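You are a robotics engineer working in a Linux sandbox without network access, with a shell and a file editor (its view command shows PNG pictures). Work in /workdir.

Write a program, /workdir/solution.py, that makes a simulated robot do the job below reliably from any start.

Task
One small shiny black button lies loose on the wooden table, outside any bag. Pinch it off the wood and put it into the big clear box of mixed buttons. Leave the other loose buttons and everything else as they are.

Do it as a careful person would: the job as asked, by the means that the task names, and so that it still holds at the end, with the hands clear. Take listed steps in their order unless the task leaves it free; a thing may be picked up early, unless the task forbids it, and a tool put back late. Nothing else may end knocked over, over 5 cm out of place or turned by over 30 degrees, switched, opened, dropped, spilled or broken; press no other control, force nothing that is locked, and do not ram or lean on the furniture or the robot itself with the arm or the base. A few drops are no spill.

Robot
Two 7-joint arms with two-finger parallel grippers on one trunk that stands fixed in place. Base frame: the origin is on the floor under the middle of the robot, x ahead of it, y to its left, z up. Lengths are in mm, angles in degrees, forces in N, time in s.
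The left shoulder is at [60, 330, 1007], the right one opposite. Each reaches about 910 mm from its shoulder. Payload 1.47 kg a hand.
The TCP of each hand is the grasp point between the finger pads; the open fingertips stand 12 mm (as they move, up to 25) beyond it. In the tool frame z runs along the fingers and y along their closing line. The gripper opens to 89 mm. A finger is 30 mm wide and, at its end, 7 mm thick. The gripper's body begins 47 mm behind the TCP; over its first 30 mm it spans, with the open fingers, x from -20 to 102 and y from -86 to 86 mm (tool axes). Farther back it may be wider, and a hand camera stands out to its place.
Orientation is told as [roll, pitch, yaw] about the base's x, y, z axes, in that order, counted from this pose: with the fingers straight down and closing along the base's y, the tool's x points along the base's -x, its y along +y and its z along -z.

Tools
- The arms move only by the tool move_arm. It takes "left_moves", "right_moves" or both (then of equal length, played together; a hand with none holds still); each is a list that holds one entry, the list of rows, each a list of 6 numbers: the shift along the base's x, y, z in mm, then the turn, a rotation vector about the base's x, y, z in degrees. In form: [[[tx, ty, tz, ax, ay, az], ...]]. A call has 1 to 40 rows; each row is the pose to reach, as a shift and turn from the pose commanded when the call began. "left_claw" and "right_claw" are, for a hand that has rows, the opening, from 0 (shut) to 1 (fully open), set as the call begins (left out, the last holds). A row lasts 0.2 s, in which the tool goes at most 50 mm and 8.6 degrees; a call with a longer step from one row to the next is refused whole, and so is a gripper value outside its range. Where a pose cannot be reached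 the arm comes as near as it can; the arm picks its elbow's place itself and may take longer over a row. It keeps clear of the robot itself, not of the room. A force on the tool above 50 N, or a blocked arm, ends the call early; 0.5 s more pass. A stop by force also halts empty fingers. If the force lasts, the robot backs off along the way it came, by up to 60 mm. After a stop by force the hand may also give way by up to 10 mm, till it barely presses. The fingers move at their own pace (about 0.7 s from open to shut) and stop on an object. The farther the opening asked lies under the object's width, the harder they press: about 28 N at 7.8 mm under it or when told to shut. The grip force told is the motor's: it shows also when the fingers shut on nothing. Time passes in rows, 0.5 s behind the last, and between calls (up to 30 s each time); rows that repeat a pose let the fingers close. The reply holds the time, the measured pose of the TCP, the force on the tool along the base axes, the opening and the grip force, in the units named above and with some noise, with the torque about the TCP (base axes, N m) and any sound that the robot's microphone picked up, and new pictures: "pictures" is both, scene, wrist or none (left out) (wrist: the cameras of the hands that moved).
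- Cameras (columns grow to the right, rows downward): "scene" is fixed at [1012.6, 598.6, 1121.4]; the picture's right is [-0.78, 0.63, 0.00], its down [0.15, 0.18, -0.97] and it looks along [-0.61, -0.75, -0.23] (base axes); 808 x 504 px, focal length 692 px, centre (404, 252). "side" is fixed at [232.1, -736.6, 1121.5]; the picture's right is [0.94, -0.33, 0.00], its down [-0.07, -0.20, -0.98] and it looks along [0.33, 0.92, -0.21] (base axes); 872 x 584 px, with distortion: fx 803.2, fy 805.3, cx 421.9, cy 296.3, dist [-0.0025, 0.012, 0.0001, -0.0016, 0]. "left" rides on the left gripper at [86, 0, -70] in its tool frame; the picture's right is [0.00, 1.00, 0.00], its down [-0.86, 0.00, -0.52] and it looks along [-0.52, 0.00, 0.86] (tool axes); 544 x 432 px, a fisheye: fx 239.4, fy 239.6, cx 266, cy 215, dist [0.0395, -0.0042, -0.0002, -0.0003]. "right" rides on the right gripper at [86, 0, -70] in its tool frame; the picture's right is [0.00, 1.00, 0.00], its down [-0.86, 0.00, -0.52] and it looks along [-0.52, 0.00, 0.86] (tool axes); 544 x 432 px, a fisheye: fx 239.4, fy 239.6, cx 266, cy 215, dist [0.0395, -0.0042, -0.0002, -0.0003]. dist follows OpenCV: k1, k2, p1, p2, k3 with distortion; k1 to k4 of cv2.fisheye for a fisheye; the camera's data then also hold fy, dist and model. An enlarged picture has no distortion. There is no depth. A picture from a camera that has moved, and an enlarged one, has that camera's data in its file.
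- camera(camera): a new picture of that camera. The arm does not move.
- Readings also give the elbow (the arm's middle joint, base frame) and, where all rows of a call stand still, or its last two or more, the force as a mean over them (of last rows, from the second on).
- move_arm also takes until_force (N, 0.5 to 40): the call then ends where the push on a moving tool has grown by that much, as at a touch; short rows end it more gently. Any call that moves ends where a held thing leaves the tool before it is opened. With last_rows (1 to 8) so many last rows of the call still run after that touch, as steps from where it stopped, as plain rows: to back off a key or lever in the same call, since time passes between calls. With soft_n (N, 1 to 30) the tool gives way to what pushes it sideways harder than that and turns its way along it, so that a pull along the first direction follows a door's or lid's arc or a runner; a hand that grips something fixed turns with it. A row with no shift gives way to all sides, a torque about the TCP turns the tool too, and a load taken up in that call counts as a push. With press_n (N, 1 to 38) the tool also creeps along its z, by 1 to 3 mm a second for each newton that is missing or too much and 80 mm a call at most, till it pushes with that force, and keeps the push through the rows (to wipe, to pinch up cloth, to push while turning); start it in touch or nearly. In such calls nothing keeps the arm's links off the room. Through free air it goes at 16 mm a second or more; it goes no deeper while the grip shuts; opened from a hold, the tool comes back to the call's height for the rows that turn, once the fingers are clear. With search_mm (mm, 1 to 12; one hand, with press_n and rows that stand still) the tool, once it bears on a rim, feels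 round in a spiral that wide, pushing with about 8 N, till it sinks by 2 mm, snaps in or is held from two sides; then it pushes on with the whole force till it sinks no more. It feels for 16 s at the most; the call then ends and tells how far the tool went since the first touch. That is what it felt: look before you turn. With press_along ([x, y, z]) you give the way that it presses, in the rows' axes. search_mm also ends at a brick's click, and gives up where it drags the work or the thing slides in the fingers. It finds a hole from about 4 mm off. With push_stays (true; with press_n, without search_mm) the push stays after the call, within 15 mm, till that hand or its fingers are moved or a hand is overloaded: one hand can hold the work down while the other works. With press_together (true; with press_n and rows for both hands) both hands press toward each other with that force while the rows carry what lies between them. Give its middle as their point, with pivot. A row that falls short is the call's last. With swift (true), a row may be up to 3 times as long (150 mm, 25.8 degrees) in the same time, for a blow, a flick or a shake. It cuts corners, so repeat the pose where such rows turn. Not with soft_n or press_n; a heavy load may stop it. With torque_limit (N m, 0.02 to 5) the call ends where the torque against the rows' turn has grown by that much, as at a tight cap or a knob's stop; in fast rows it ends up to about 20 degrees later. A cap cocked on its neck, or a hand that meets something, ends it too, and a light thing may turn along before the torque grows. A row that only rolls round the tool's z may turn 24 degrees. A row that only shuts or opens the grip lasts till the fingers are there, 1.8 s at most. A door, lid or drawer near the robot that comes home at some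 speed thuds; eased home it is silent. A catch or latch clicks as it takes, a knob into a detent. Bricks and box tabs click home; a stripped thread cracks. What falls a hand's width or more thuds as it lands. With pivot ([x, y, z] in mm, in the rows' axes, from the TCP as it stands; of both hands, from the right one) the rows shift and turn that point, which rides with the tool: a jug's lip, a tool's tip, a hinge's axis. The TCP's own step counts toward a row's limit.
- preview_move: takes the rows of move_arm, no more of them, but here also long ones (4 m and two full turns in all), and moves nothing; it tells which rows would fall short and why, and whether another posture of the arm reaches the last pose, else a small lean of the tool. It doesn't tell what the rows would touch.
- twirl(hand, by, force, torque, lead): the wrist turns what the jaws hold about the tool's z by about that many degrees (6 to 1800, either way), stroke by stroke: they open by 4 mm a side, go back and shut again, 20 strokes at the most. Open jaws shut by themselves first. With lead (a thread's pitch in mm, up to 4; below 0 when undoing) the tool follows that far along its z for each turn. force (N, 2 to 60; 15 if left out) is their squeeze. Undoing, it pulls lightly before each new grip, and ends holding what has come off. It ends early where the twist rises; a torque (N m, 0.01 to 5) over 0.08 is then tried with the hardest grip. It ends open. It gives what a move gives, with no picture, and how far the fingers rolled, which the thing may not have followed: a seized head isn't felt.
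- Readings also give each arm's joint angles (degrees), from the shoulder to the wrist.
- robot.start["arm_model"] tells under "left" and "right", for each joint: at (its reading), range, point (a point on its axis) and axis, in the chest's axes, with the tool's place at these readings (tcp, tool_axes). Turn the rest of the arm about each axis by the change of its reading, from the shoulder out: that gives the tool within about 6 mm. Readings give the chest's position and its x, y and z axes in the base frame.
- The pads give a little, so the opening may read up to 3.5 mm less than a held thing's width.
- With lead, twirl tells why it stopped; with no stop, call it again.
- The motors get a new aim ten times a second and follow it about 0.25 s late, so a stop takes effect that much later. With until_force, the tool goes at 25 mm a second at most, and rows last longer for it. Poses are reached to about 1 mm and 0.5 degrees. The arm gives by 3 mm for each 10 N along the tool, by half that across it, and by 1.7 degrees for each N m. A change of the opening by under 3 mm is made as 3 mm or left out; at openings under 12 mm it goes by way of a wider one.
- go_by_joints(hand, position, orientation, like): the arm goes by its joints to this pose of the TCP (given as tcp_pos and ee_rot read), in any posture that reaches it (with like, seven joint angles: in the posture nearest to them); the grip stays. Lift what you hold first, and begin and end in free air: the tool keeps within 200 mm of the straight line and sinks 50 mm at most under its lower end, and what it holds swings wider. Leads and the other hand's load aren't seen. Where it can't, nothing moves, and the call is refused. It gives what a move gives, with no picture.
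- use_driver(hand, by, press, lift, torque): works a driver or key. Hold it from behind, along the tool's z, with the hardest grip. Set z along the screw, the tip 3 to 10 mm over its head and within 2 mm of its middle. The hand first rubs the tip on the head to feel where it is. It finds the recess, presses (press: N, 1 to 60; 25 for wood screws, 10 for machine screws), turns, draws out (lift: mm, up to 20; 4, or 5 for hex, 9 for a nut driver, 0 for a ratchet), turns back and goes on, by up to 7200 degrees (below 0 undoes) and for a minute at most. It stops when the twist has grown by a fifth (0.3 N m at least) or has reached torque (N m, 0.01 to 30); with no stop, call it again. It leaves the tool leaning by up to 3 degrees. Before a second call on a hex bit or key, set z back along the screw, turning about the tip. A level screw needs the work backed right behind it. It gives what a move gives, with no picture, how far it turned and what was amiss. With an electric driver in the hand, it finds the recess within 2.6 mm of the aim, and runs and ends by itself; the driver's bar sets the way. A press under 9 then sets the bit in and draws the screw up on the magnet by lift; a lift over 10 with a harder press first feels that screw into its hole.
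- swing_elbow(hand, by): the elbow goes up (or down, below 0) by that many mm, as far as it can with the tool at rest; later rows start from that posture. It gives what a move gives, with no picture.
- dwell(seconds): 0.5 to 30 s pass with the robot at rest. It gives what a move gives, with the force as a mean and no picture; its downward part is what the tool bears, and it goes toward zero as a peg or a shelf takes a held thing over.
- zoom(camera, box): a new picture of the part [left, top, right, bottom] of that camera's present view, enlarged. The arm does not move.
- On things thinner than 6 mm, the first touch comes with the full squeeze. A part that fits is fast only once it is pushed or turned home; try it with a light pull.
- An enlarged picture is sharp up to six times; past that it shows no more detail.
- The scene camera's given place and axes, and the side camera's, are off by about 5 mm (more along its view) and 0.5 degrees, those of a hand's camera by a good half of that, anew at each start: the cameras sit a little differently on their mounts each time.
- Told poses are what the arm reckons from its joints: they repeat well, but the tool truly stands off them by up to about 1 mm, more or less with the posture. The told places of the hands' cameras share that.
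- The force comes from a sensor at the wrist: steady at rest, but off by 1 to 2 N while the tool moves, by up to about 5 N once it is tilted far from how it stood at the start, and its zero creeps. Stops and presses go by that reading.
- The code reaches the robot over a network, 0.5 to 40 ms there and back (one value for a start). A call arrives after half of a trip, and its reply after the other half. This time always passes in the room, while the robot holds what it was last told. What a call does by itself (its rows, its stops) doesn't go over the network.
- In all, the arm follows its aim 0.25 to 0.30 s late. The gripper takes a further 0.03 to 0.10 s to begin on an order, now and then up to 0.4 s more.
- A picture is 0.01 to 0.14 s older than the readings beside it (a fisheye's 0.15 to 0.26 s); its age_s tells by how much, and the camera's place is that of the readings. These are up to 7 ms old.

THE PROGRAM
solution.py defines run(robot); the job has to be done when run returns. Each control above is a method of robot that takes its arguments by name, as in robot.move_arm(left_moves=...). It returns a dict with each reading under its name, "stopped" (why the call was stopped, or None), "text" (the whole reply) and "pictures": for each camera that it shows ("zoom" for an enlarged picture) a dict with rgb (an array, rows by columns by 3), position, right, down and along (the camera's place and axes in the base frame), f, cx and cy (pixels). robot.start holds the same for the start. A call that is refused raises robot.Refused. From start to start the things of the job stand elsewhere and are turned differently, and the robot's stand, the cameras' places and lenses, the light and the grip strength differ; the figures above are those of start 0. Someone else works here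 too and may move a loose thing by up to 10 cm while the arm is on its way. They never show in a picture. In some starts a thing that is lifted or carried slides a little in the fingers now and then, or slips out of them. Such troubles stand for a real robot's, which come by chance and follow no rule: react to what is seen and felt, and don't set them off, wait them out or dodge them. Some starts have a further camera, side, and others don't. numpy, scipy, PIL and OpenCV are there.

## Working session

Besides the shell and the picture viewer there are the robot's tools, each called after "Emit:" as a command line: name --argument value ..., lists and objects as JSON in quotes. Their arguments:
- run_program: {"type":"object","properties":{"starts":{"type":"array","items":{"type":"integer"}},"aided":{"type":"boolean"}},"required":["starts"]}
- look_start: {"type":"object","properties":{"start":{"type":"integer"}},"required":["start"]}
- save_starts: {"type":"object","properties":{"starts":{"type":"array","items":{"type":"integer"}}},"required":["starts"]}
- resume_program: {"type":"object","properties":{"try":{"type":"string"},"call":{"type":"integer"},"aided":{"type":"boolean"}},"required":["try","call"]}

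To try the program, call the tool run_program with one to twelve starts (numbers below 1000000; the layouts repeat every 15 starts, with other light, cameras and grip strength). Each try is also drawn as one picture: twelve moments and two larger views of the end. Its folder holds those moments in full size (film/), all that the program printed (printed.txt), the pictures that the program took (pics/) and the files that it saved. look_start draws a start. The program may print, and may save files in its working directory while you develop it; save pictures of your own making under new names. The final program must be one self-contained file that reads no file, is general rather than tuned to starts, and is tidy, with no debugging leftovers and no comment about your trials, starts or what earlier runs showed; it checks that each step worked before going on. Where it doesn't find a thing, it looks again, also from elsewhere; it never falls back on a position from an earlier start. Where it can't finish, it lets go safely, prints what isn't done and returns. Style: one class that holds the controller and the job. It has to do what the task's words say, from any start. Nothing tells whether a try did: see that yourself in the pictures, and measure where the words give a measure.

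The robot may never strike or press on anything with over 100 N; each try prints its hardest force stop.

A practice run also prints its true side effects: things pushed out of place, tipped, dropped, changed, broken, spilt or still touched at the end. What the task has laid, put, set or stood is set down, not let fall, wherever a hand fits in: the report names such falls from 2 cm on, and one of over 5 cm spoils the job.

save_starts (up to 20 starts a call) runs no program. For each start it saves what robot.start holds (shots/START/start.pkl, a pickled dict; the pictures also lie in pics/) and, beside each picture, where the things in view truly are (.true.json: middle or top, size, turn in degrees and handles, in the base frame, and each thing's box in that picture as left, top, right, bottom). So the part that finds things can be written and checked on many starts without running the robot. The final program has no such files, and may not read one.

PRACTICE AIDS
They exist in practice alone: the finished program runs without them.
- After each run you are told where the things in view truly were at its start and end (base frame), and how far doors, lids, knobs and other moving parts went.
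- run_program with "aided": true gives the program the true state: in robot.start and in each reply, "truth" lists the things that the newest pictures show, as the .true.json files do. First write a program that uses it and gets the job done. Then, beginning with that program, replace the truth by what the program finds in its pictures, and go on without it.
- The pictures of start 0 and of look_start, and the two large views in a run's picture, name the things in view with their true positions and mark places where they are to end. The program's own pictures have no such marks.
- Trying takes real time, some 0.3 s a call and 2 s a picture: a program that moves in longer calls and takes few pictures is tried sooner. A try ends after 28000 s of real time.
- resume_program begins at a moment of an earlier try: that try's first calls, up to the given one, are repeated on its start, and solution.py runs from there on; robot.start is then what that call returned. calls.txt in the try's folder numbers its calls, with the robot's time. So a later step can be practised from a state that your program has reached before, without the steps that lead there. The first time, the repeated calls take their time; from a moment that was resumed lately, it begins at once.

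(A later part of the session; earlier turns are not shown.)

```bash
cd /workdir; ls; wc -l job.py; sed -n 1,420p job.py
```

```text
__pycache__
base.py
blobs.pkl
cases.pkl
cmp.pkl
data.py
devwrap.py
dl.py
exp1.py
exp10.py
exp11.py
exp12.py
exp2.py
exp3.py
exp4.py
exp5.py
exp6.py
exp7.py
exp8.py
exp9.py
exph.py
explore8.py
geo.py
hd.py
jaws.pkl
job.py
job_try.py
job_v1.py
job_v2.py
job_v3.py
job_v4.py
job_v5.py
job_v6.py
job_v7.py
job_v8.py
mont.py
ov.py
pics
runs
shots
solution.py
start0
t1.py
t10.py
t11.py
t12.py
t13.py
t14.py
t15.py
t16.py
t17.py
t18.py
t19.py
t2.py
t20.py
t21.py
t22.py
t23.py
t24.py
t25.py
t26.py
t3.py
t30.py
t31.py
t32.py
t33.py
t34.py
t35.py
t36.py
t37.py
t38.py
t39.py
t4.py
t40.py
t41.py
t42.py
t5.py
t50.py
t51.py
t52.py
t53.py
t54.py
t55.py
t56.py
t57.py
t58.py
t59.py
t6.py
t7.py
t8.py
t9.py
v
vis.py
784 job.py
"""Pinch the loose black button off the table and set it down in the box of mixed buttons.

The left hand does the job; the right one stands aside and keeps its camera on the box.
Lengths are in mm, angles in degrees and forces in N.
"""
import cv2
import numpy as np
from scipy import ndimage
from scipy.spatial.transform import Rotation

# The things of the job.
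BUTTON_WIDTH, BUTTON_THICKNESS = 12.0, 3.0
BOX_SIZE, BOX_HEIGHT, RIM_WIDTH = np.array([262.0, 178.0]), 78.0, 15.0

# The hand, in tool axes.
TOOL_DOWN = np.diag([-1.0, 1.0, -1.0])
CAMERA_MOUNT = np.array([86.0, 0.0, -70.0])
FULL_OPENING, OPENING = 89.0, 24.0
TIP = 25.3  # how far the fingertips stand beyond the TCP at small openings
FINGER_WIDTH, FINGER_THICKNESS = 30.0, 7.0
TIP_EDGE = 13.1  # x of the fingertips' outline as the hand's camera sees it
# Its parts as (height over the fingertips, least x, most x, half width along y).
HAND_PARTS = [(0, -15, 15, 19), (17, -15, 15, 27), (38, -20, 20, 45), (45, -20, 20, 58),
              (72, -20, 40, 62), (85, -20, 102, 62)]

# The arms.
SHOULDERS = {"left": (60.0, 330.0), "right": (60.0, -330.0)}
UPRIGHT_REACH = 705.0  # how far from its shoulder an arm holds the tool upright
HAND_LENGTH = 220.0  # reach gained for each radian that the tool leans out
WRIST_RANGE = 165.0  # how far the last joint may roll either way

# Where the hands look from, as (x, y, yaw); the left hand's places come in stereo pairs.
LOOK_Z = 1040.0
WATCH_POST = (620.0, -350.0, 5.0)
LOOKOUTS = [((650.0, 130.0, 45.0), (530.0, 150.0, 45.0)),
            ((700.0, 330.0, 45.0), (600.0, 390.0, 45.0)),
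            ((400.0, 300.0, 90.0), (400.0, 180.0, 90.0)),
            ((620.0, 0.0, 10.0), (500.0, 0.0, 10.0))]
ELBOW_UP = [20.0, 0.0, 0.0, 100.0, 0.0, 80.0, -115.0]  # a posture far from the joints' ends
MAP_CENTRE, MAP_HALF, MAP_STEP = (620.0, 100.0), 480.0, 3.0

WOOD, FILM = 0.28, 0.12  # least warmth of bare wood, and of wood seen through film
BOX_MATCH = 0.45  # least score of a fit that counts as the box
FREE = 0.7  # a button lies free if wood or film makes up this part of the ground around it
CLEARANCE = 10.0  # kept between the moving hand and whatever is under it
CROSSING = BOX_HEIGHT + 7.0  # height of the fingertips as they carry the button over the rim
HOVER = BOX_HEIGHT + 25.0  # fingertips this high pass well over everything on the table
HEAP_GAP = 3.0  # left between the fingertips and the highest buttons in the box
TOUCH = 3.0
ATTEMPTS = 20


def turn(yaw):
    cos, sin = np.cos(np.radians(yaw)), np.sin(np.radians(yaw))
    return np.array([[cos, -sin], [sin, cos]])


def tool_plane(yaw):
    """The x and y axes of the upright tool, as columns in the base's x and y."""
    return turn(yaw) @ TOOL_DOWN[:2, :2]


def square_grid(centre, half, step):
    ticks = np.arange(-half, half + step / 2, step)
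    return np.dstack(np.meshgrid(centre[0] + ticks, centre[1] + ticks, indexing="ij"))


def at_height(points, z):
    return np.concatenate([points, np.full((*np.shape(points)[:-1], 1), z)], axis=-1)


def lean(places, hand="left"):
    """Rotation vectors (radians) that lean the tool out as far as it takes to reach places."""
    outward = np.asarray(places)[..., :2] - SHOULDERS[hand]
    distance = np.linalg.norm(outward, axis=-1, keepdims=True)
    angle = np.clip((distance - UPRIGHT_REACH) / HAND_LENGTH, 0.0, 0.7)
    return angle * np.cross(at_height(outward / distance, 0.0), [0.0, 0.0, 1.0])


def tip_drop(place):
    """How far the lower fingertip hangs under the TCP at this place."""
    angle = np.linalg.norm(lean(place))
    return TIP * np.cos(angle) + (OPENING / 2 + FINGER_THICKNESS) * np.sin(angle)


def sample(layer, grid, points):
    """The values that a layer over a square grid has at these points."""
    cells = (points - grid[0, 0]) / (grid[1, 0, 0] - grid[0, 0, 0])
    return ndimage.map_coordinates(layer, np.moveaxis(cells, -1, 0), order=0, mode="nearest")


def peak(score):
    return np.unravel_index(np.argmax(score), score.shape)


def blur(image, sigma):
    return cv2.GaussianBlur(image.astype(np.float32), (0, 0), sigma)


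def mean_under(image, mask):
    """For each pixel, the image's mean under the mask centred on it."""
    kernel = (mask / mask.sum()).astype(np.float32)
    return cv2.filter2D(image.astype(np.float32), -1, kernel, borderType=cv2.BORDER_CONSTANT)


def morph(mask, operation, diameter):
    size = int(round(diameter)) | 1
    disc = cv2.getStructuringElement(cv2.MORPH_ELLIPSE, (size, size))
    return cv2.morphologyEx(mask.astype(np.uint8), operation, disc) > 0


def warmth(image):
    """Red against blue, whatever the brightness: high on wood, 0 on grey, below 0 on blue."""
    return (image[..., 0] - image[..., 2]) / (image[..., 0] + image[..., 2] + 12.0)


def woody(image, least=WOOD):
    red, green, blue = np.moveaxis(image, -1, 0)
    hue = (green - blue) / np.maximum(red - blue, 1.0)
    return (warmth(image) > least) & (hue > 0.25) & (hue < 0.85)


def detail(image, fine, coarse):
    grey = np.log(image.mean(axis=-1) + 12.0)
    return blur(grey, fine) - blur(grey, coarse)


def project(picture, points):
    """Pixel columns and rows of base-frame points, and whether they lie in the picture."""
    axes = np.array([picture["right"], picture["down"], picture["along"]])
    x, y, z = np.moveaxis((points - picture["position"]) @ axes.T, -1, 0)
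    radius = np.hypot(x, y) + 1e-9
    angle = np.arctan2(radius, z)
    if picture.get("model") == "fisheye":
        reach = angle * np.polyval([*picture["dist"][::-1], 1.0], angle ** 2)
    else:
        reach = radius / np.maximum(z, 1e-3)
    column = picture["cx"] + picture["f"] * reach * x / radius
    row = picture["cy"] + picture.get("fy", picture["f"]) * reach * y / radius
    rows, columns = picture["rgb"].shape[:2]
    inside = (column > 0) & (column < columns - 1) & (row > 0) & (row < rows - 1)
    return column, row, inside & (angle < np.radians(61.0))


def behind_hand(picture, points):
    """Which points the hand, opened to OPENING, hides from its own camera."""
    x, y, z = np.moveaxis((points - picture["position"]) @ picture["tool"], -1, 0)
    scale = (CAMERA_MOUNT[0] - FINGER_WIDTH / 2) / np.maximum(-x, 1e-6)
    across, depth = np.abs(y * scale), CAMERA_MOUNT[2] + z * scale
    fingers = across < np.interp(depth, [-30, -15, 5, TIP], [62, 34, 29, 22])
    return (depth < -30) | (fingers & (depth < TIP + 5))


def colours_at(picture, points):
    column, row, inside = project(picture, points)
    image = cv2.remap(picture["rgb"], np.float32(column), np.float32(row), cv2.INTER_LINEAR)
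    return image.astype(np.float32), inside


def top_view(picture, grid, z):
    """The picture laid onto a level grid at height z, and where it shows that grid."""
    points = at_height(grid, z)
    image, inside = colours_at(picture, points)
    return image, inside & ~behind_hand(picture, points)


def likeness(pair, grid, z):
    """How well two pictures agree at each grid point, if what they show there is at height z."""
    (first, seen_first), (second, seen_second) = (top_view(p, grid, z) for p in pair)
    a, b = detail(first, 0.7, 4.0), detail(second, 0.7, 4.0)
    spread = np.sqrt((blur(a * a, 3.0) + 1e-4) * (blur(b * b, 3.0) + 1e-4))
    return blur(a * b, 3.0) / spread * (seen_first & seen_second), woody(first) & woody(second)


def table_height(pair, grid):
    """The height at which the wood in two pictures agrees best, or None."""
    levels = np.arange(LOOK_Z - 500.0, LOOK_Z - 150.0, 3.0)
    scores = []
    for z in levels:
        agreement, wood = likeness(pair, grid, z)
        scores.append(agreement[wood].sum() / max(wood.sum(), 2000))
    return levels[np.argmax(scores)] if max(scores) > 0.4 else None


def stereo_heights(pair, grid, table_z, step):
    """How high over the table the things on a grid stand; NaN where the pictures don't tell."""
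    heights = np.arange(0.0, BOX_HEIGHT + 8.0, step)
    agreement = np.array([likeness(pair, grid, table_z + height)[0] for height in heights])
    return np.where(agreement.max(axis=0) > 0.6, heights[agreement.argmax(axis=0)], np.nan)


def fit_box(picture, grid, table_z):
    """(score, middle, yaw) of the best bright rim of the box's size around a busy filling."""
    step = grid[1, 0, 0] - grid[0, 0, 0]
    image, seen = top_view(picture, grid, table_z + BOX_HEIGHT)
    slope = np.gradient(blur(np.log(image[..., 2] + 15.0), 3.0 / step), step)
    hessian = np.array([np.gradient(part, step) for part in slope])
    busy = np.sqrt(blur(detail(image, 1.5 / step, 6.0 / step) ** 2, 6.0 / step)) * seen
    busy = np.minimum(busy / np.percentile(busy[seen], 95), 1.0)
    around = square_grid((0.0, 0.0), 56 * step, step)
    best = (0.0, None, None)
    for yaw in range(-90, 90, 2):
        outward = np.abs(around @ turn(yaw)) - BOX_SIZE / 2
        bends = [np.einsum("i,ijkl,j->kl", axis, hessian, axis) for axis in turn(yaw).T]
        rim = 0.0
        for across, along in ((0, 1), (1, 0)):
            ridge = np.clip((-bends[across] - np.abs(bends[along])) / 0.005, 0.0, 1.0) * seen
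            sides = (np.abs(outward[..., across] + 4.0) < 2.0) & (outward[..., along] < -30.0)
            rim = rim + mean_under(ridge, sides) / 2
        score = rim * mean_under(busy, (outward < -25.0).all(axis=-1))
        if score.max() > best[0]:
            best = (score.max(), grid[peak(score)], yaw)
    return best


def black_buttons(picture, centre, half, table_z):
    """Every dark, colourless spot of the button's size that has some wood or film around it."""
    step = 0.4
    grid = square_grid(centre, half, step)
    image, seen = top_view(picture, grid, table_z + BUTTON_THICKNESS)
    image = blur(image, 1.0)
    red = image[..., 0]
    ground = cv2.morphologyEx(red, cv2.MORPH_CLOSE, np.ones((int(22 / step),) * 2, np.uint8))
    dark = seen & ((red < 0.45 * ground) | ((red < 0.62 * ground) & (warmth(image) < 0.2)))
    dark = morph(morph(dark, cv2.MORPH_CLOSE, 2.0 / step), cv2.MORPH_OPEN, 2.0 / step)
    # The seams between the boards are dark too, but brown.
    colourless = morph(dark & (warmth(image) < 0.3), cv2.MORPH_OPEN, 2.0 / step)
    labels = ndimage.label(dark & morph(colourless, cv2.MORPH_DILATE, 6.0 / step))[0]
    pad, found = int(8 / step), []
    for label, bounds in enumerate(ndimage.find_objects(labels), 1):
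        if any(part.start < pad or part.stop > len(grid) - pad for part in bounds):
            continue
        window = tuple(slice(part.start - pad, part.stop + pad) for part in bounds)
        spot, patch = labels[window] == label, image[window]
        outward = ndimage.distance_transform_edt(~spot) * step
        ring = (outward > 2.5) & (outward < 7.0)
        around = np.median(patch[ring], axis=0)
        body = spot & (warmth(patch) < max(0.55 * warmth(around), 0.12))  # without its shadow
        if not max(16.0 / step ** 2, 0.3 * spot.sum()) < body.sum() < 240.0 / step ** 2:
            continue
        points, colour = grid[window][body], np.median(patch[body], axis=0)
        spread, axes = np.linalg.eigh(np.cov(points.T))
        width, length = 4 * np.sqrt(np.abs(spread))
        free = woody(patch, FILM)[ring].mean()
        if (7.0 < length < 21.0 and free > 0.35 and seen[window][ring].mean() > 0.9
                and warmth(colour) > -0.2 and colour.max() < 0.55 * around.mean()):
            found.append({"place": points.mean(axis=0), "axis": axes[:, 1], "free": free,
                          "on_edge": width < 0.7 * length,
                          "on_wood": woody(patch)[ring].mean() > 0.8})
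    return found


def between_jaws(picture, opening, aim):
    """The button's tool x and y near `aim`, measured from the fingertips around it, or None."""
    grid = square_grid((0.0, 0.0), 32.0, 0.25)
    points = picture["tcp"] + at_height(grid, TIP) @ picture["tool"].T
    image = blur(colours_at(picture, points)[0], 1.0)
    # The ground is warmer than the button and the fingers, or, where film covers it, brighter.
    ground = np.maximum(warmth(image), 0.0) + 0.3 * np.log(image[..., 0] + 12.0)
    x, y = np.moveaxis(grid, -1, 0)
    back, out = TIP_EDGE - x, np.abs(y) - opening / 2
    tips = (back > 0) & (back < 4) & (out > 0) & (out < FINGER_THICKNESS)
    beside = (back > -3) & (back < 4) & (out > -3) & (out < FINGER_THICKNESS + 4) & ~tips
    score = mean_under(ground, beside) - mean_under(ground, tips)
    score *= np.abs(grid).max(axis=-1) < 10.0
    if score.max() < 0.18:
        return None
    camera_error = grid[peak(score)]
    flat = np.hypot(x, y) - BUTTON_WIDTH / 2
    on_edge = np.maximum(np.abs(x) - 6.5, np.abs(y) - BUTTON_THICKNESS / 2)
    best, found = 0.18, None
    for outline, parallax in ((flat, 3.0), (on_edge, 8.5)):
        places = grid - camera_error + [parallax, 0.0]
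        in_gap = (np.abs(places - aim) < [10.0, opening / 2 - 4.0]).all(axis=-1)
        beside = (outline > 0.5) & (outline < 2.0)
        score = (mean_under(ground, beside) - mean_under(ground, outline < 0.0)) * in_gap
        if score.max() > best:
            best, found = score.max(), places[peak(score)]
    return found


def hand_underside(yaw, margin):
    """Points under the hand's parts, from the TCP, and their heights over the fingertips."""
    points = square_grid((0.0, 0.0), 120.0, MAP_STEP).reshape(-1, 2)
    x, y = (points @ tool_plane(yaw)).T
    heights = np.full(len(points), np.inf)
    for height, least, most, half in reversed(HAND_PARTS):
        heights[(x > least - margin) & (x < most + margin) & (np.abs(y) < half + margin)] = height
    return points[np.isfinite(heights)], heights[np.isfinite(heights)]


def sight_lines():
    """Points on the camera's lines of sight to the fingertips: tool x and y, and height."""
    tips = np.array([[TIP_EDGE + 4.0, side * (OPENING / 2 + 4.0), 0.0] for side in (-1, 0, 1)])
    camera = [*CAMERA_MOUNT[:2], TIP - CAMERA_MOUNT[2]]
    lines = tips + np.linspace(0.2, 1.0, 20)[:, None, None] * (camera - tips)
    return lines[..., :2], lines[..., 2]


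class ButtonJob:
    def __init__(self, robot):
        self.robot = robot
        self.state = robot.start
        self.yaw = 0.0
        self.map = square_grid(MAP_CENTRE, MAP_HALF, MAP_STEP)
        self.wood = np.zeros(self.map.shape[:2], bool)
        self.relief = np.full(self.map.shape[:2], np.nan)  # heights over the table
        self.inland = None  # distances from the table's edge, below 0 off the table
        self.seen_z = None  # the table's height as the left camera sees it
        self.table_z = None  # the same, until the fingers have felt it
        self.box = None  # its middle and yaw
        self.lookouts = None  # the pair of places from which it was found
        self.first_pictures = []  # how the table looked before anything was touched
        self.heap_top = None  # how high the buttons lie in the box
        self.summit = None  # their highest place, in the box's axes
        self.landing = None  # a broad, high place that the hand reaches well, in the same axes
        self.last_place = np.full(2, np.inf)  # where the button was last seen or held
        self.missed_yaws = []
        self.thud = False  # whether something was heard to fall since the last pinch began

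    # Moving

    def take(self, reply):
        self.state = reply
        self.thud = self.thud or "thud" in (reply.get("heard") or "")

    def tcp(self, hand="left"):
        return np.array(self.state[f"{hand}_tcp_pos"], float)

    def attitude(self, hand="left"):
        return Rotation.from_euler("xyz", self.state[f"{hand}_ee_rot"], degrees=True)

    def opening(self):
        return self.state["left_gripper_width"]

    def holding(self):
        return self.state["left_gripper_force"] > 5.0 and 1.2 < self.opening() < BUTTON_WIDTH + 2.0

    def tip_height(self):
        return self.tcp()[2] - tip_drop(self.tcp()) - self.table_z

    def over(self, place, height):
        """The TCP position that puts the fingertips this high over a place on the table."""
        return np.array([*place, self.table_z + height + tip_drop(place)])

    def rows(self, points, yaw, hand="left", step=45.0):
        """Rows that take a hand through these TCP positions, fingers down, at this yaw."""
        twist = Rotation.from_euler("z", yaw, degrees=True) * self.attitude(hand).inv()
        rows = [np.zeros(6)]
        for point in np.reshape(points, (-1, 3)):
            swing = (Rotation.from_rotvec(lean(point, hand)) * twist).as_rotvec(degrees=True)
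            goal = np.array([point - self.tcp(hand), swing]).ravel()
            way, angle = np.linalg.norm((goal - rows[-1]).reshape(2, 3), axis=1)
            rows.extend(np.linspace(rows[-1], goal, int(max(way / step, angle / 8.0)) + 2)[1:])
        return np.array(rows[1:]).tolist()

    def play(self, rows, hand="left", opening=None, **options):
        """Play rows on one hand; returns why the call stopped early, if it did."""
        options[f"{hand}_moves"] = [rows]
        if opening is not None:
            options[f"{hand}_claw"] = opening / FULL_OPENING
        self.take(self.robot.move_arm(**options))
        return self.state["stopped"]

    def move(self, points, yaw=None, step=45.0, **options):
        self.yaw = self.yaw if yaw is None else yaw
        return self.play(self.rows(points, self.yaw, step=step), **options)

    def travel(self, points, yaw=None, **options):
        """A move through free air, in which nothing may stop the hand."""
        while yaw is not None and abs(yaw - self.yaw) > 150.0:
            self.travel(self.tcp(), (yaw + self.yaw) / 2)
        stopped = self.move(points, yaw, **options)
        if stopped:
            raise RuntimeError(f"the hand was stopped on its way ({stopped})")

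    def stay(self, count=1, **options):
        return self.play([[0.0] * 6] * count, **options)

    def rise(self, height=HOVER, **options):
        if self.table_z is not None and self.tip_height() < height - 2.0:
            self.move(self.over(self.tcp()[:2], height), **options)

    def feel_down(self, lowest):
        """Go straight down till the fingers touch; False if they meet nothing over `lowest`."""
        return bool(self.move(self.over(self.tcp()[:2], lowest), step=4.0, until_force=TOUCH))

    def let_go(self):
        """Open the fingers a little and draw them out, gently at first."""
        self.stay(5, opening=OPENING)
        if self.table_z is not None:
            self.rise(min(self.tip_height() + 24.0, HOVER), step=3.0)
            self.rise()

    def get_ready(self):
        post = [*WATCH_POST[:2], LOOK_Z + 60.0]
        if self.play(self.rows(post, WATCH_POST[2], "right"), "right", OPENING):
            raise RuntimeError("the right hand was stopped on its way aside")
        x, y, yaw = LOOKOUTS[0][1]
        try:
            self.take(self.robot.go_by_joints(hand="left", position=[x, y, LOOK_Z],
                                              orientation=[0.0, 0.0, yaw], like=ELBOW_UP))
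        except self.robot.Refused:
            print("The left arm goes on in the posture that it has.")

    # Looking

    def placed(self, picture, hand):
        """The picture, with the pose of the hand that took it."""
        tool = self.attitude(hand).as_matrix() @ TOOL_DOWN
        return {**picture, "tcp": self.tcp(hand), "tool": tool}

    def look(self, hand="left", after=0.5):
        """A picture from a hand's camera, once the arms have rested for so many seconds."""
        self.take(self.robot.dwell(seconds=after))
        return self.placed(self.robot.camera(camera=hand)["pictures"][hand], hand)

    def look_from(self, lookout):
        self.rise()
        self.travel([*lookout[:2], LOOK_Z], lookout[2], opening=OPENING)
```

```bash
cd /workdir; sed -n 420,820p job.py
```

```text
        self.travel([*lookout[:2], LOOK_Z], lookout[2], opening=OPENING)
        return self.look()

    def enlarge(self, picture, centre, half, z):
        """A sharp picture of a level square in the left camera's view, or None if out of view."""
        column, row, inside = project(picture, at_height(square_grid(centre, half, half / 10), z))
        if inside.mean() < 0.15:
            return None
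        box = [int(column[inside].min()), int(row[inside].min()),
               int(column[inside].max()) + 1, int(row[inside].max()) + 1]
        return self.placed(self.robot.zoom(camera="left", box=box)["pictures"]["zoom"], "left")

    def map_wood(self, picture):
        """Add a picture to the maps of the bare wood and of the table's edge."""
        image, seen = top_view(picture, self.map, self.table_z)
        self.wood |= seen & woody(blur(image, 0.7))
        labels = ndimage.label(morph(self.wood, cv2.MORPH_OPEN, 15.0 / MAP_STEP))[0]
        areas = np.bincount(labels.ravel(), weights=labels.ravel() > 0)
        boards = np.argwhere((areas > 0.1 * areas.max())[labels])[:, ::-1].astype(np.int32)
        table = cv2.fillConvexPoly(np.zeros(labels.shape, np.uint8), cv2.convexHull(boards), 1)
        self.inland = MAP_STEP * (ndimage.distance_transform_edt(table)
                                  - ndimage.distance_transform_edt(1 - table))

    def map_relief(self, pair):
        """Add a stereo pair to the map of how high things stand on the table."""
        self.relief = np.fmin(self.relief, stereo_heights(pair, self.map, self.seen_z, 4.0))

    def measure_heap(self, pair):
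        """Find how high the buttons lie in the box and where to lay one more; False if unclear."""
        (middle, yaw), step = self.box, 1.2
        grid = square_grid(middle, 84.0, step)
        heights, inside = stereo_heights(pair, grid, self.seen_z, 1.0), -self.outside_box(grid)
        if np.isfinite(heights[inside > 55.0]).mean() < 0.5:
            return False
        self.heap_top = min(np.nanpercentile(heights[inside > 55.0], 97), BOX_HEIGHT)
        depth = np.clip(np.nan_to_num(self.heap_top - heights, nan=15.0), 0.0, 15.0)
        depth = np.where(inside > 62.0, blur(depth, 9.0 / step), np.inf)
        fall = depth + OPENING / 2 * np.linalg.norm(lean(grid), axis=-1)
        self.summit = (grid[peak(-depth)] - middle) @ turn(yaw)
        self.landing = (grid[peak(-fall)] - middle) @ turn(yaw)
        return True

    def survey(self):
        """Map the table, find the box on it and measure how high the buttons lie in it."""
        for self.lookouts in LOOKOUTS:
            pair = [self.look_from(lookout) for lookout in self.lookouts]
            self.table_z = self.seen_z = self.seen_z or table_height(pair, self.map)
            if self.table_z is None:
                continue
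            for picture in pair:
                self.map_wood(picture)
            self.map_relief(pair)
            self.first_pictures += pair
            fits = [fit_box(picture, self.map, self.table_z) for picture in pair]
            score, *self.box = max(fits, key=lambda fit: fit[0])
            if score > BOX_MATCH and self.measure_heap(pair):
                return
        raise RuntimeError("the box of buttons was not found on the table")

    def follow_box(self):
        """Check with the right hand's camera that nobody has moved the box."""
        score, middle, yaw = fit_box(self.look("right"), self.map, self.table_z)
        if score > BOX_MATCH and np.linalg.norm(middle - self.box[0]) > 30.0:
            self.box = [middle, yaw]

    def outside_box(self, points):
        """How far points lie outside the box's rim, seen from above; below 0 inside."""
        middle, yaw = self.box
        return (np.abs((points - middle) @ turn(yaw)) - BOX_SIZE / 2).max(axis=-1)

    def in_box(self, spot):
        """The place on the table of a spot given in the box's axes."""
        middle, yaw = self.box
        return middle + turn(yaw) @ spot

    def obstacles(self):
        """The map of how high things stand; what could not be measured counts as tall."""
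        heights = np.where(self.wood | (self.inland < 2 * MAP_STEP), 0.0, self.relief)
        gap, nearest = ndimage.distance_transform_edt(np.isnan(heights), return_indices=True)
        heights = np.where(gap * MAP_STEP < 15.0, heights[tuple(nearest)], BOX_HEIGHT)
        heights = ndimage.median_filter(heights, size=5)
        heights[self.outside_box(self.map) < 0.0] = BOX_HEIGHT
        heights[self.outside_box(self.map) < -RIM_WIDTH] = self.heap_top
        return np.minimum(heights, BOX_HEIGHT)

    def buttons_on_table(self, picture, centre, half):
        """The black buttons on the table that an enlarged part of this picture shows."""
        close_up = self.enlarge(picture, centre, half, self.table_z)
        buttons = black_buttons(close_up, centre, half, self.table_z) if close_up else []
        return [{**button, "picture": close_up} for button in buttons
                if self.outside_box(button["place"]) > -10.0
                and sample(self.inland, self.map, button["place"][None])[0]
                > (-5.0 if button["free"] > FREE else 10.0)]

    def is_new(self, button):
        """Whether the first pictures show nothing as black where this button lies now."""
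        grid = square_grid(button["place"], 12.0, 1.0)
        views = [top_view(picture, grid, self.seen_z)
                 for picture in [button["picture"], *self.first_pictures]]
        tones = [blur(image.max(axis=-1) + 2.0 * np.ptp(image, axis=-1), 1.5)[seen].min()
                 for image, seen in views if seen.mean() > 0.8]
        return len(tones) > 1 and min(tones[1:]) > 1.5 * tones[0]

    def is_loose(self, button):
        """Whether this is surely the loose button, and not one in a bag."""
        moved = np.linalg.norm(button["place"] - self.last_place)
        return button["on_wood"] or (button["free"] > FREE
                                     and (moved < 3 * BUTTON_WIDTH or self.is_new(button)))

    def scan(self, picture):
        """Yield the black buttons in the left camera's view, going through it tile by tile."""
        pitch = 0.6 * (picture["position"][2] - self.table_z)
        ahead = picture["position"][:2] + 0.2 * pitch * turn(self.yaw)[:, 0]
        tiles = square_grid(ahead, pitch, pitch).reshape(-1, 2)
        for centre in sorted(tiles, key=lambda tile: np.linalg.norm(tile - ahead)):
            image, seen = top_view(picture, square_grid(centre, pitch / 2, 3.0), self.table_z)
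            if (seen & woody(image)).mean() > 0.02:
                yield from self.buttons_on_table(picture, centre, pitch / 2 + 20.0)

    def sightings(self):
        """Yield the black buttons seen from where the hand is, then from every lookout."""
        yield from self.scan(self.look())
        for lookouts in LOOKOUTS:
            pair = []
            for lookout in lookouts:
                pair.append(self.look_from(lookout))
                self.map_wood(pair[-1])
                yield from self.scan(pair[-1])
            self.map_relief(pair)

    def search(self):
        """The loose button, else the likeliest one that has come to lie among things; or None."""
        newcomers = []
        for button in self.sightings():
            if self.is_loose(button):
                return button
            if self.is_new(button):
                newcomers.append(button)
        return max(newcomers, key=lambda button: button["free"], default=None)

    # The heap in the box

    def stirred(self, before, after):
        """The part of the heap that looks different in two pictures from one place."""
        grid, z = square_grid(self.box[0], 70.0, 1.0), self.seen_z + self.heap_top
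        (first, seen), (second, _) = top_view(before, grid, z), top_view(after, grid, z)
        return (np.abs(detail(first, 1.5, 8.0) - detail(second, 1.5, 8.0)) > 0.12)[seen].mean()

    def wait_for_rest(self):
        """Draw back and watch the heap till it lies still; returns the last picture."""
        picture = self.look_from(self.lookouts[1])
        for _ in range(8):
            before, picture = picture, self.look(after=15.0)
            if self.stirred(before, picture) < 0.003:
                break
        return picture

    def settle_heap(self):
        """Graze the heap and measure it again: as it slumps, it would throw a loose button out."""
        self.follow_box()
        above = self.over(self.in_box(self.summit), HOVER)
        self.travel(above, opening=0.0)
        before = self.look()
        for height in self.heap_top + np.arange(6.0, -25.0, -3.0):
            touched = self.feel_down(height)
            self.move(above)
            if touched or self.stirred(before, self.look()) > 0.25:
                break
        self.wait_for_rest()
        self.measure_heap([self.look_from(lookout) for lookout in self.lookouts])

    # Pinching

    def plan_pinch(self, button):
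        """The yaw, and the button's place along the pads, that leave the hand the most room."""
        place, step = button["place"], 0.5
        grid = square_grid(place, 45.0, step)
        image, seen = top_view(button["picture"], grid, self.table_z)
        warm = warmth(blur(image, 1.0))
        distance = np.linalg.norm(grid - place, axis=-1)
        ground = np.median(warm[(distance > 9.0) & (distance < 14.0)])
        foreign = seen & (warm < 0.72 * ground) & (distance > 9.0)
        foreign = morph(foreign, cv2.MORPH_OPEN, 1.5 / step) | (distance > 60.0)
        crowding = np.clip(1.0 - ndimage.distance_transform_edt(~foreign) * step / 5.0, 0.0, 1.0)
        sweep = square_grid((0.0, 0.0), OPENING / 2 + FINGER_THICKNESS, 1.0).reshape(-1, 2)
        sweep = sweep[np.abs(sweep[:, 0]) <= FINGER_WIDTH / 2]
        obstacles = self.obstacles()
        sight, sight_heights = sight_lines()
        yaws, plans = np.arange(-20, 325, 5), []
        rolls = self.state["left_joint angles"][-1] + yaws - self.yaw
        for yaw in yaws[np.abs(rolls) < WRIST_RANGE]:
            axes = tool_plane(yaw)
            points, heights = hand_underside(yaw, 3.0 + len(self.missed_yaws))
            points, heights = points[heights > 20.0], heights[heights > 20.0]
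            # A button that shoots out of the jaws goes along their closing line.
            shot = sample(self.inland, self.map, place + np.outer([-40.0, 40.0], axes[:, 1])).min()
            cost = max(50.0 - shot, 0.0) / 5.0 + abs(yaw - 45.0) / 60.0
            cost += sum(abs(yaw - missed) < 15.0 for missed in self.missed_yaws)
            if button["on_edge"]:
                cost += 200.0 * (button["axis"] @ axes[:, 1]) ** 2
            for offset in range(-11, 12):
                centre = place - offset * axes[:, 0]
                clash = sample(obstacles, self.map, centre + points) - heights
                crowd = sample(crowding, grid, centre + sweep @ axes.T).sum()
                hidden = sample(obstacles, self.map, centre + sight @ axes.T) > sight_heights
                plans.append((cost + offset ** 2 / 12.0 + crowd / 8.0 + 10.0 * hidden.any()
                              + np.maximum(clash, 0.0).sum() / 20.0, yaw, offset))
        return min(plans)[1:]

    def straddle(self, place, yaw, offset):
        """Stand the open fingers on the table on both sides of the button."""
        axes, aim = tool_plane(yaw), np.array([offset, 0.0])
        self.travel(self.over(place - axes @ aim, HOVER), yaw)
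        felt = self.table_z != self.seen_z
        for _ in range(3):
            if not self.feel_down(-20.0) or self.tip_height() > (5.0 if felt else 18.0):
                return False
            tips = self.tcp() - [0.0, 0.0, TIP]
            picture = self.enlarge(self.look(), tips[:2], 30.0, tips[2])
            seen = between_jaws(picture, self.opening(), aim)
            if seen is None:
                return False
            error = seen - aim
            if np.abs(error).max() < 2.5:
                self.table_z = min(self.table_z, tips[2]) if felt else tips[2]
                return True
            self.travel([self.tcp() + [0.0, 0.0, 16.0], self.tcp() + [*(axes @ error), 16.0]])
        return False

    def squeeze(self):
        """Shut the fingers while they bear lightly on what is under them."""
        self.stay(press_n=TOUCH)
        self.stay(4, opening=0.0, press_n=TOUCH)

    def step_up(self):
        """Stand the fingertips on a larger button that the black one lies on."""
        self.stay(4, opening=OPENING)
        self.move(self.over(self.tcp()[:2], 2 * BUTTON_THICKNESS))
        self.stay(4, opening=BUTTON_WIDTH + 3.0)
        self.feel_down(0.0)

    def pinch(self, button):
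        """Look at the button from straight above, then take it between the fingertips."""
        self.last_place = place = button["place"]
        self.rise()
        aside = place - CAMERA_MOUNT[0] * tool_plane(self.yaw)[:, 0]
        self.travel(self.over(aside, HOVER), opening=OPENING)
        buttons = [seen for seen in self.buttons_on_table(self.look(), place, 70.0)
                   if np.linalg.norm(seen["place"] - place) < 30.0]
        if not buttons:
            return False
        button = max(buttons, key=lambda seen: seen["free"])
        yaw, offset = self.plan_pinch(button)
        if self.straddle(button["place"], yaw, offset):
            self.squeeze()
            if self.opening() > BUTTON_WIDTH + 6.0:
                self.step_up()
                self.squeeze()
            by_faces = abs(self.opening() - BUTTON_THICKNESS) < 1.0
            if self.holding() and (by_faces or self.opening() > BUTTON_WIDTH - 4.0):
                return True
        self.missed_yaws.append(yaw)
        return False

    # Carrying

    def route(self, goal):
        """TCP positions of a low way to the goal, round tall things and back from the edge."""
        obstacles = self.obstacles()
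        lowest = np.zeros_like(obstacles)
        points, heights = hand_underside(self.yaw, CLEARANCE)
        for height in np.unique(heights):
            cells = np.rint(points[heights == height] / MAP_STEP).astype(int) + 40
            footprint = np.zeros((81, 81), np.uint8)
            footprint[tuple(cells.T)] = 1
            lowest = np.maximum(lowest, cv2.dilate(obstacles, footprint) - height)
        toll = 1.0 + lowest / 10.0 + np.clip(50.0 - self.inland, 0.0, None) / 15.0
        toll += 20.0 * np.linalg.norm(lean(self.map), axis=-1)
        start = self.tcp()[:2]
        bends = square_grid((start + goal) / 2, 240.0, 15.0).reshape(-1, 1, 2)
        t = np.linspace(0.0, 1.0, 121)[:, None]
        curves = (1 - t) ** 2 * start + 2 * t * (1 - t) * bends + t ** 2 * goal
        steps = np.linalg.norm(np.gradient(curves, axis=1), axis=-1)
        best = np.argmin((sample(toll, self.map, curves) * steps).sum(axis=1))
        curve, way = curves[best], np.cumsum(steps[best])
        needed = np.minimum(sample(lowest, self.map, curve) + CLEARANCE, CROSSING)
        count = min(int(way[-1] / 22.0) + 2, 30)
        stops, stride = np.linspace(way[0], way[-1], count, retstep=True)
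        # The arm lags behind its aim, so it starts to climb a whole stride early.
        return [self.over(curve[np.abs(way - stop).argmin()],
                          needed[(way > stop - stride / 2) & (way < stop + stride)].max())
                for stop in stops]

    def carry(self):
        """Take the button over the rim, as low as is safe all the way; False if it slips out."""
        self.follow_box()
        for _ in range(3):
            self.move(self.route(self.in_box(self.landing)))
            if self.holding():
                self.follow_box()
            if not self.holding():
                return False
            if self.outside_box(self.tcp()[:2]) < -40.0:
                return True
        raise RuntimeError("the hand did not get over the box")

    def set_down(self):
        """Lower the button to the heap and let go; fingers that dig in would bring others out."""
        self.feel_down(self.heap_top + HEAP_GAP)
        if not self.holding():
            return False
        if self.tip_height() > self.heap_top + HEAP_GAP + 5.0:
            raise RuntimeError("the fingers did not get down to the buttons in the box")
        self.let_go()
        return True

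    def table_is_clear(self):
        """See that the button has not come out of the box as the heap came to rest."""
        picture = self.wait_for_rest()
        return not self.thud and not any(map(self.is_loose, self.scan(picture)))

    # The job

    def put_button_in_box(self):
        over_box = False
        for _ in range(ATTEMPTS):
            button = self.search()
            if not button and self.thud:
                raise RuntimeError("it was heard to fall and was not found again")
            if not button and over_box:
                print("The button slipped out over the box and is nowhere on the table.")
                return
            if not button:
                raise RuntimeError("no loose black button was found on the table")
            self.thud = False
            if self.pinch(button) and self.carry() and self.set_down() and self.table_is_clear():
                return
            self.last_place = self.tcp()[:2]
            over_box = self.outside_box(self.last_place) < CLEARANCE
            self.let_go()
            if over_box:
                self.wait_for_rest()
        raise RuntimeError("the button would not stay in the fingers")

    def back_out(self):
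        """Lay a button that is still held back on the table, and lift the hand clear."""
        if self.holding():
            self.move(self.route(self.last_place))
            self.feel_down(-20.0)
        self.let_go()

    def run(self):
        try:
            self.get_ready()
            self.survey()
            self.settle_heap()
            self.put_button_in_box()
            print("Done: the black button is in the box.")
        except (RuntimeError, self.robot.Refused) as reason:
            print(f"Not done: the black button is not in the box, since {reason}.")
            self.back_out()


def run(robot):
    ButtonJob(robot).run()
```

```bash
cd /workdir; cat exph.py; echo -----; cat exp12.py; echo -----; cat devwrap.py; echo ----; cat t59.py; ls runs; ls runs/042 | head; ls runs/040/* | head -40
```

```text
import pickle, random
class X(ButtonJob):
    def rz(self, after):
        p = self.look("right", after)
        c, r, i = project(p, at_height(square_grid(self.box[0], 110.0, 10.0), self.seen_z + 58))
        z = self.robot.zoom(camera="right", box=[int(c.min()), int(r.min()), int(c.max()), int(r.max())])["pictures"]["zoom"]
        g = square_grid((0, 0), 100.0, 1.0)[:, 40:-40] @ turn(self.box[1]).T + self.box[0]
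        self.pics.append(cv2.imencode(".jpg", z["rgb"])[1])
        return detail(colours_at(z, at_height(g, self.seen_z + 58))[0], 1.5, 8.0)
    def series(self, n, dt, each=None):
        a = self.rz(0.5); out = []
        for _ in range(n):
            if each: each()
            b = self.rz(dt); out.append(f"{100 * (np.abs(a - b) > 0.12).mean():.0f}"); a = b; self.note()
        return ",".join(out)
    def note(self):
        b = [t for t in self.state.get("truth") or [] if t["name"] == "small button" and t["size"][0] == 12.0]
        if b and self.track is not None:
            c = np.array(b[0]["centre"]); self.track.append((self.state["time_s"], *((c[:2] - self.box[0]) @ turn(self.box[1])), c[2] - 740, b[0]["tilt"]))
    def graze(self):
        self.follow_box()
        above = self.over(self.in_box(self.summit), HOVER)
        self.travel(above, opening=0.0)
        before = self.look()
        for height in self.heap_top + np.arange(6.0, -25.0, -3.0):
            touched = self.feel_down(height)
            self.move(above)
            if touched or self.stirred(before, self.look()) > 0.25:
                break
        return height
    def place(self, n=6, dt=12.0):
        for _ in range(6):
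            b = self.search()
            if not b: print("lost"); return
            if self.pinch(b) and self.carry():
                self.feel_down(self.heap_top + HEAP_GAP); self.track = []; self.note(); self.let_go(); self.note(); break
            if self.outside_box(self.tcp()[:2]) < 0: print("slip", end=" "); self.track = []; self.note(); self.let_go(); self.note(); break
            self.last_place = self.tcp()[:2]; self.let_go()
        self.look_from(LOOKOUTS[0][1]); self.note()
        s = self.series(n, dt); T = np.array(self.track)
        k = [0, 1, len(T) - 1]
        print("after", s, "|", " > ".join(" ".join(f"{v:.0f}" for v in T[i, 1:]) for i in k), "| path", f"{np.linalg.norm(np.diff(T[1:, 1:4], axis=0), axis=1).sum():.0f}")
    def begin(self):
        self.pics, self.track = [], None; self.get_ready(); self.survey()
    def end(self):
        pickle.dump((self.pics, self.track), open("x.pkl", "wb")); self.move([300.0, 620.0, 1150.0], 150.0)
-----
def run(robot):
    j = X(robot); j.begin(); h = j.graze()
    j.feel_down(h - 6); print(f"h={h - 6:.0f} F={j.state['left_contact_force'][2]} still", j.series(4, 8.0), end=" ")
    def wig(): j.play([[0.7, 0.7, 0, 0, 0, 0], [0] * 6] * 19)
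    print("wiggle", j.series(5, 0.6, wig), end=" ")
    j.rise(step=5.0); j.wait_for_rest(); j.measure_heap([j.look_from(l) for l in j.lookouts]); print(f"top={j.heap_top:.0f}", end=" ")
    j.place(); j.end()
-----


# ---- development wrapper ----
import pickle, time as _time, sys as _sys
_run = run
class _Proxy:
    def __init__(s, r):
        s._r = r; s.start = r.start; s.Refused = r.Refused; s.log = [("start", "start", {}, r.start)]; s.f = open("log.txt", "w")
    def __getattr__(s, n):
        def f(**k):
            fr = _sys._getframe(1); names = []
            while fr and fr.f_code.co_name not in ("run", "put_button_in_box"): names.append(fr.f_code.co_name); fr = fr.f_back
            tag = "/".join(x for x in names[::-1] if x not in ("play", "<listcomp>", "move"))
            o = getattr(s._r, n)(**k)
            s.log.append((tag, n, k, o))
            b = [(t["centre"], t.get("tilt")) for t in o.get("truth", []) or [] if t["name"] == "small button" and t["size"][0] == 12.0][:1] if o.get("pictures") else ""
            rows = len((k.get("left_moves") or [[]])[0])
            print(len(s.log) - 1, tag, n, rows or "", o.get("time_s"), (o.get("stopped") or "")[:75], o.get("left_tcp_pos", ""), o.get("left_ee_rot", [""] * 3)[2], o.get("left_contact_force", ""), o.get("left_gripper_width", ""), o.get("left_gripper_force", ""), b or "", file=s.f, flush=True)
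            return o
        return f
def _trace(cls, name, px, show=False):
    g = getattr(cls, name) if cls else globals()[name]
    def w(*a, **k):
        r = g(*a, **k)
        with np.printoptions(precision=1, suppress=True):
            extra = ""
            if name in ("carry", "set_down", "pinch", "table_is_clear"):
                j = a[0]; extra = f"h={j.tip_height():.0f} w={j.state['left_gripper_width']} out={j.outside_box(j.tcp()[:2]):.0f} heap={j.heap_top}"
                px.short.append(f"{name}:{(f'ok({j.heap_top:.0f})' if name == 'set_down' else 'ok') if r else 'NO(' + extra + ')'}")
            if name == "stirred": px.short.append("." if r < .25 else "!")
            if name == "measure_heap":
                j = a[0]; extra = f"top={j.heap_top:.0f}"; px.short.append(extra if r else "heap:NO")
            if name == "buttons_on_table":
                if r: print("   >> seen", [{k: v for k, v in b.items() if k != "picture"} for b in r], file=px.f, flush=True)
            else: print("   >>", name, np.array(r).round(0).tolist() if name == "route" else r, extra, file=px.f, flush=True)
        return r
    if cls: setattr(cls, name, w)
    else: globals()[name] = w
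def run(robot):
    px = _Proxy(robot); px.short = []
    for n in ("stirred", "measure_heap", "plan_pinch", "route", "buttons_on_table", "carry", "set_down", "pinch", "table_is_clear"): _trace(ButtonJob, n, px)
    for n in ("between_jaws", "fit_box", "table_height"): _trace(None, n, px)
    try:
        _run(px)
        j = ButtonJob(robot); j.state = robot.dwell(seconds=3.0); j.yaw = 45.0
        j.move([300.0, 620.0, 1150.0], 150.0)
        tr = [(t, [x["centre"] for x in o["truth"] if x["name"] == "small button" and x["size"][0] == 12.0]) for t, n, k, o in px.log if n in ("move_arm", "dwell") and o.get("truth")]
        last = max(i for i, (t, c) in enumerate(tr) if "carry" in t or "set_down/feel" in t)
        c = np.array([c[0] for t, c in tr[last:] if c])
        px.short.append(f"| z {c[0][2]-740:.0f}>{c[1][2]-740:.0f}>{c[-1][2]-740:.0f} moved {np.linalg.norm(c[1]-c[0]):.0f}+{np.linalg.norm(c[-1]-c[1]):.0f}")
    finally:
        print(" ".join(px.short).replace(". ", "."))
        for t, n, k, o in px.log:
            for p in o.get("pictures", {}).values(): p["rgb"] = cv2.imencode(".jpg", p["rgb"], [1, 97])[1]
        pickle.dump(px.log, open("log.pkl", "wb"))
----
import pickle,glob,numpy as np,job as J
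np.set_printoptions(suppress=True,precision=0,linewidth=200)
for r in sorted(glob.glob('runs/0[012]*')+glob.glob('runs/03[0-3]*')):
    if r[5:8]=='028': continue
    try: L=pickle.load(open(r+'/log.pkl','rb'))
    except Exception: continue
    if len(L[0])!=4 or not L[0][3].get('truth'): continue
    box=[t for t in L[0][3]['truth'] if t['name']=='button box']
    if not box: continue
    c=np.array(box[0]['centre'][:2]); R=J.turn(-44); T=[]
    for t,n,k,o in L:
        b=[x for x in o.get('truth') or [] if x['name']=='small button' and x['size'][0]==12]
        if b and 'time_s' in o and o['time_s']:
            p=np.array(b[0]['centre']); l=(p[:2]-c)@R
            held=o['left_gripper_force']>5
            if T or (not held and abs(l[0])<120 and abs(l[1])<80): T.append((o['time_s'],*l,p[2]-740,b[0]['tilt']))
    if len(T)<2: continue
    T=np.array(T); T[:,0]-=T[0,0]; d=np.linalg.norm(T[:,1:4]-T[0,1:4],axis=1)
    g=any('settle' in t for t,*_ in L)
    if d.max()>60:
        i=np.argmax(d>40); print(r[5:],'graze' if g else '-',' '.join(str(x) for x in T[[0,max(i-1,0),i,min(i+1,len(T)-1)]]))
    else: print(r[5:],'graze' if g else '-',T[0,1:],'t',round(T[-1,0]),'d',round(d.max()),'end',T[-1,3:])
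002_start0
003_start0
004_start1
004_start2
004_start3
004_start4
004_start5
004_start6
005_start1
005_start3
005_start4
006_start6
007_start1
007_start4
007_start7
007_start8
008_start10
008_start12
008_start13
008_start14
008_start19
008_start21
008_start7
008_start9
009_start0
009_start6
010_start1
010_start19
010_start4
010_start7
011_start10
011_start19
011_start22
011_start25
011_start28
011_start9
012_start11
012_start15
012_start16
012_start17
012_start18
012_start22
013_start11
013_start16
013_start18
013_start20
013_start23
013_start24
013_start26
013_start27
014_start23
014_start26
014_start27
014_start29
014_start30
014_start31
014_start32
014_start4
015_start13
015_start30
015_start31
015_start33
015_start35
015_start36
015_start37
015_start4
016_start4
017_start4
018_start13
018_start30
018_start35
018_start37
018_start39
019_start35
020_start30
021_start30
021_start37
022_start13
022_start23
022_start27
022_start29
022_start32
022_start4
023_start29
023_start30
023_start35
023_start37
023_start39
023_start4
024_start29
025_start29
025_start30
026_start13
026_start29
026_start30
026_start35
026_start37
026_start4
027_start13
027_start29
027_start30
027_start35
027_start37
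027_start4
028_start40
028_start41
028_start42
028_start43
028_start44
028_start45
028_start46
028_start47
028_start48
028_start49
028_start50
028_start51
029_start47
030_start47
031_start47
032_start45
032_start47
033_start41
033_start46
034_start52
034_start53
034_start54
034_start55
034_start56
034_start57
034_start58
034_start59
034_start60
034_start61
034_start62
034_start63
035_start53
036_start53
037_start52
037_start55
038_start55
038_start58
038_start59
039_start35
039_start53
039_start54
039_start64
039_start65
039_start66
039_start67
039_start68
040_start100
040_start101
040_start102
040_start103
040_start104
040_start105
040_start106
040_start107
040_start108
040_start109
040_start110
040_start111
041_start70
041_start71
041_start73
041_start75
042_start71
042_start73
042_start75
042_start76ls: cannot access 'runs/042': No such file or directory
ls: cannot access 'runs/040/*': No such file or directory
```

```bash
cd /workdir; ls runs/040_start100 runs/040_start100/pics | head -80; cat runs/040_start106/printed.txt; cat mont.py
```

```text
runs/040_start100:
calls.txt
film
film.png
pics
printed.txt
solution.py

runs/040_start100/pics:
000_left.json
000_left.png
000_right.json
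000_right.png
000_scene.json
000_scene.png
000_side.json
000_side.png
006_left.json
006_left.png
009_left.json
009_left.png
012_right.json
012_right.png
015_left.json
015_left.png
020_left.json
020_left.png
025_left.json
025_left.png
030_left.json
030_left.png
035_left.json
035_left.png
039_left.json
039_left.png
043_left.json
043_left.png
046_left.json
046_left.png
049_left.json
049_left.png
053_left.json
053_left.png
055_left.json
055_left.png
056_zoom.json
056_zoom.png
057_zoom.json
057_zoom.png
058_zoom.json
058_zoom.png
061_left.json
061_left.png
062_zoom.json
062_zoom.png
068_left.json
068_left.png
069_zoom.json
069_zoom.png
073_right.json
073_right.png
077_right.json
077_right.png
086_left.json
086_left.png
089_left.json
089_left.png
092_left.json
092_left.png
093_zoom.json
093_zoom.png
094_zoom.json
094_zoom.png
095_zoom.json
095_zoom.png
096_zoom.json
096_zoom.png
097_zoom.json
097_zoom.png
098_zoom.json
Done: the black button is in the box.
import sys,cv2,numpy as np,os
def mont(fs,out,cols=4,W=480):
    ims=[]
    for f in fs:
        im=cv2.imread(f) if isinstance(f,str) else f
        s=W/max(im.shape[:2]); im=cv2.resize(im,None,fx=s,fy=s,interpolation=cv2.INTER_AREA)
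        c=np.zeros((W,W,3),np.uint8); c[:im.shape[0],:im.shape[1]]=im[:W,:W]
        if isinstance(f,str): cv2.putText(c,os.path.basename(f)[:-4],(5,18),0,.6,(0,255,255),2)
        ims.append(c)
    while len(ims)%cols: ims.append(ims[0]*0)
    cv2.imwrite(out,np.vstack([np.hstack(ims[i:i+cols]) for i in range(0,len(ims),cols)]))
if __name__=='__main__': mont(sys.argv[4:],sys.argv[1],int(sys.argv[2]),int(sys.argv[3]))
```

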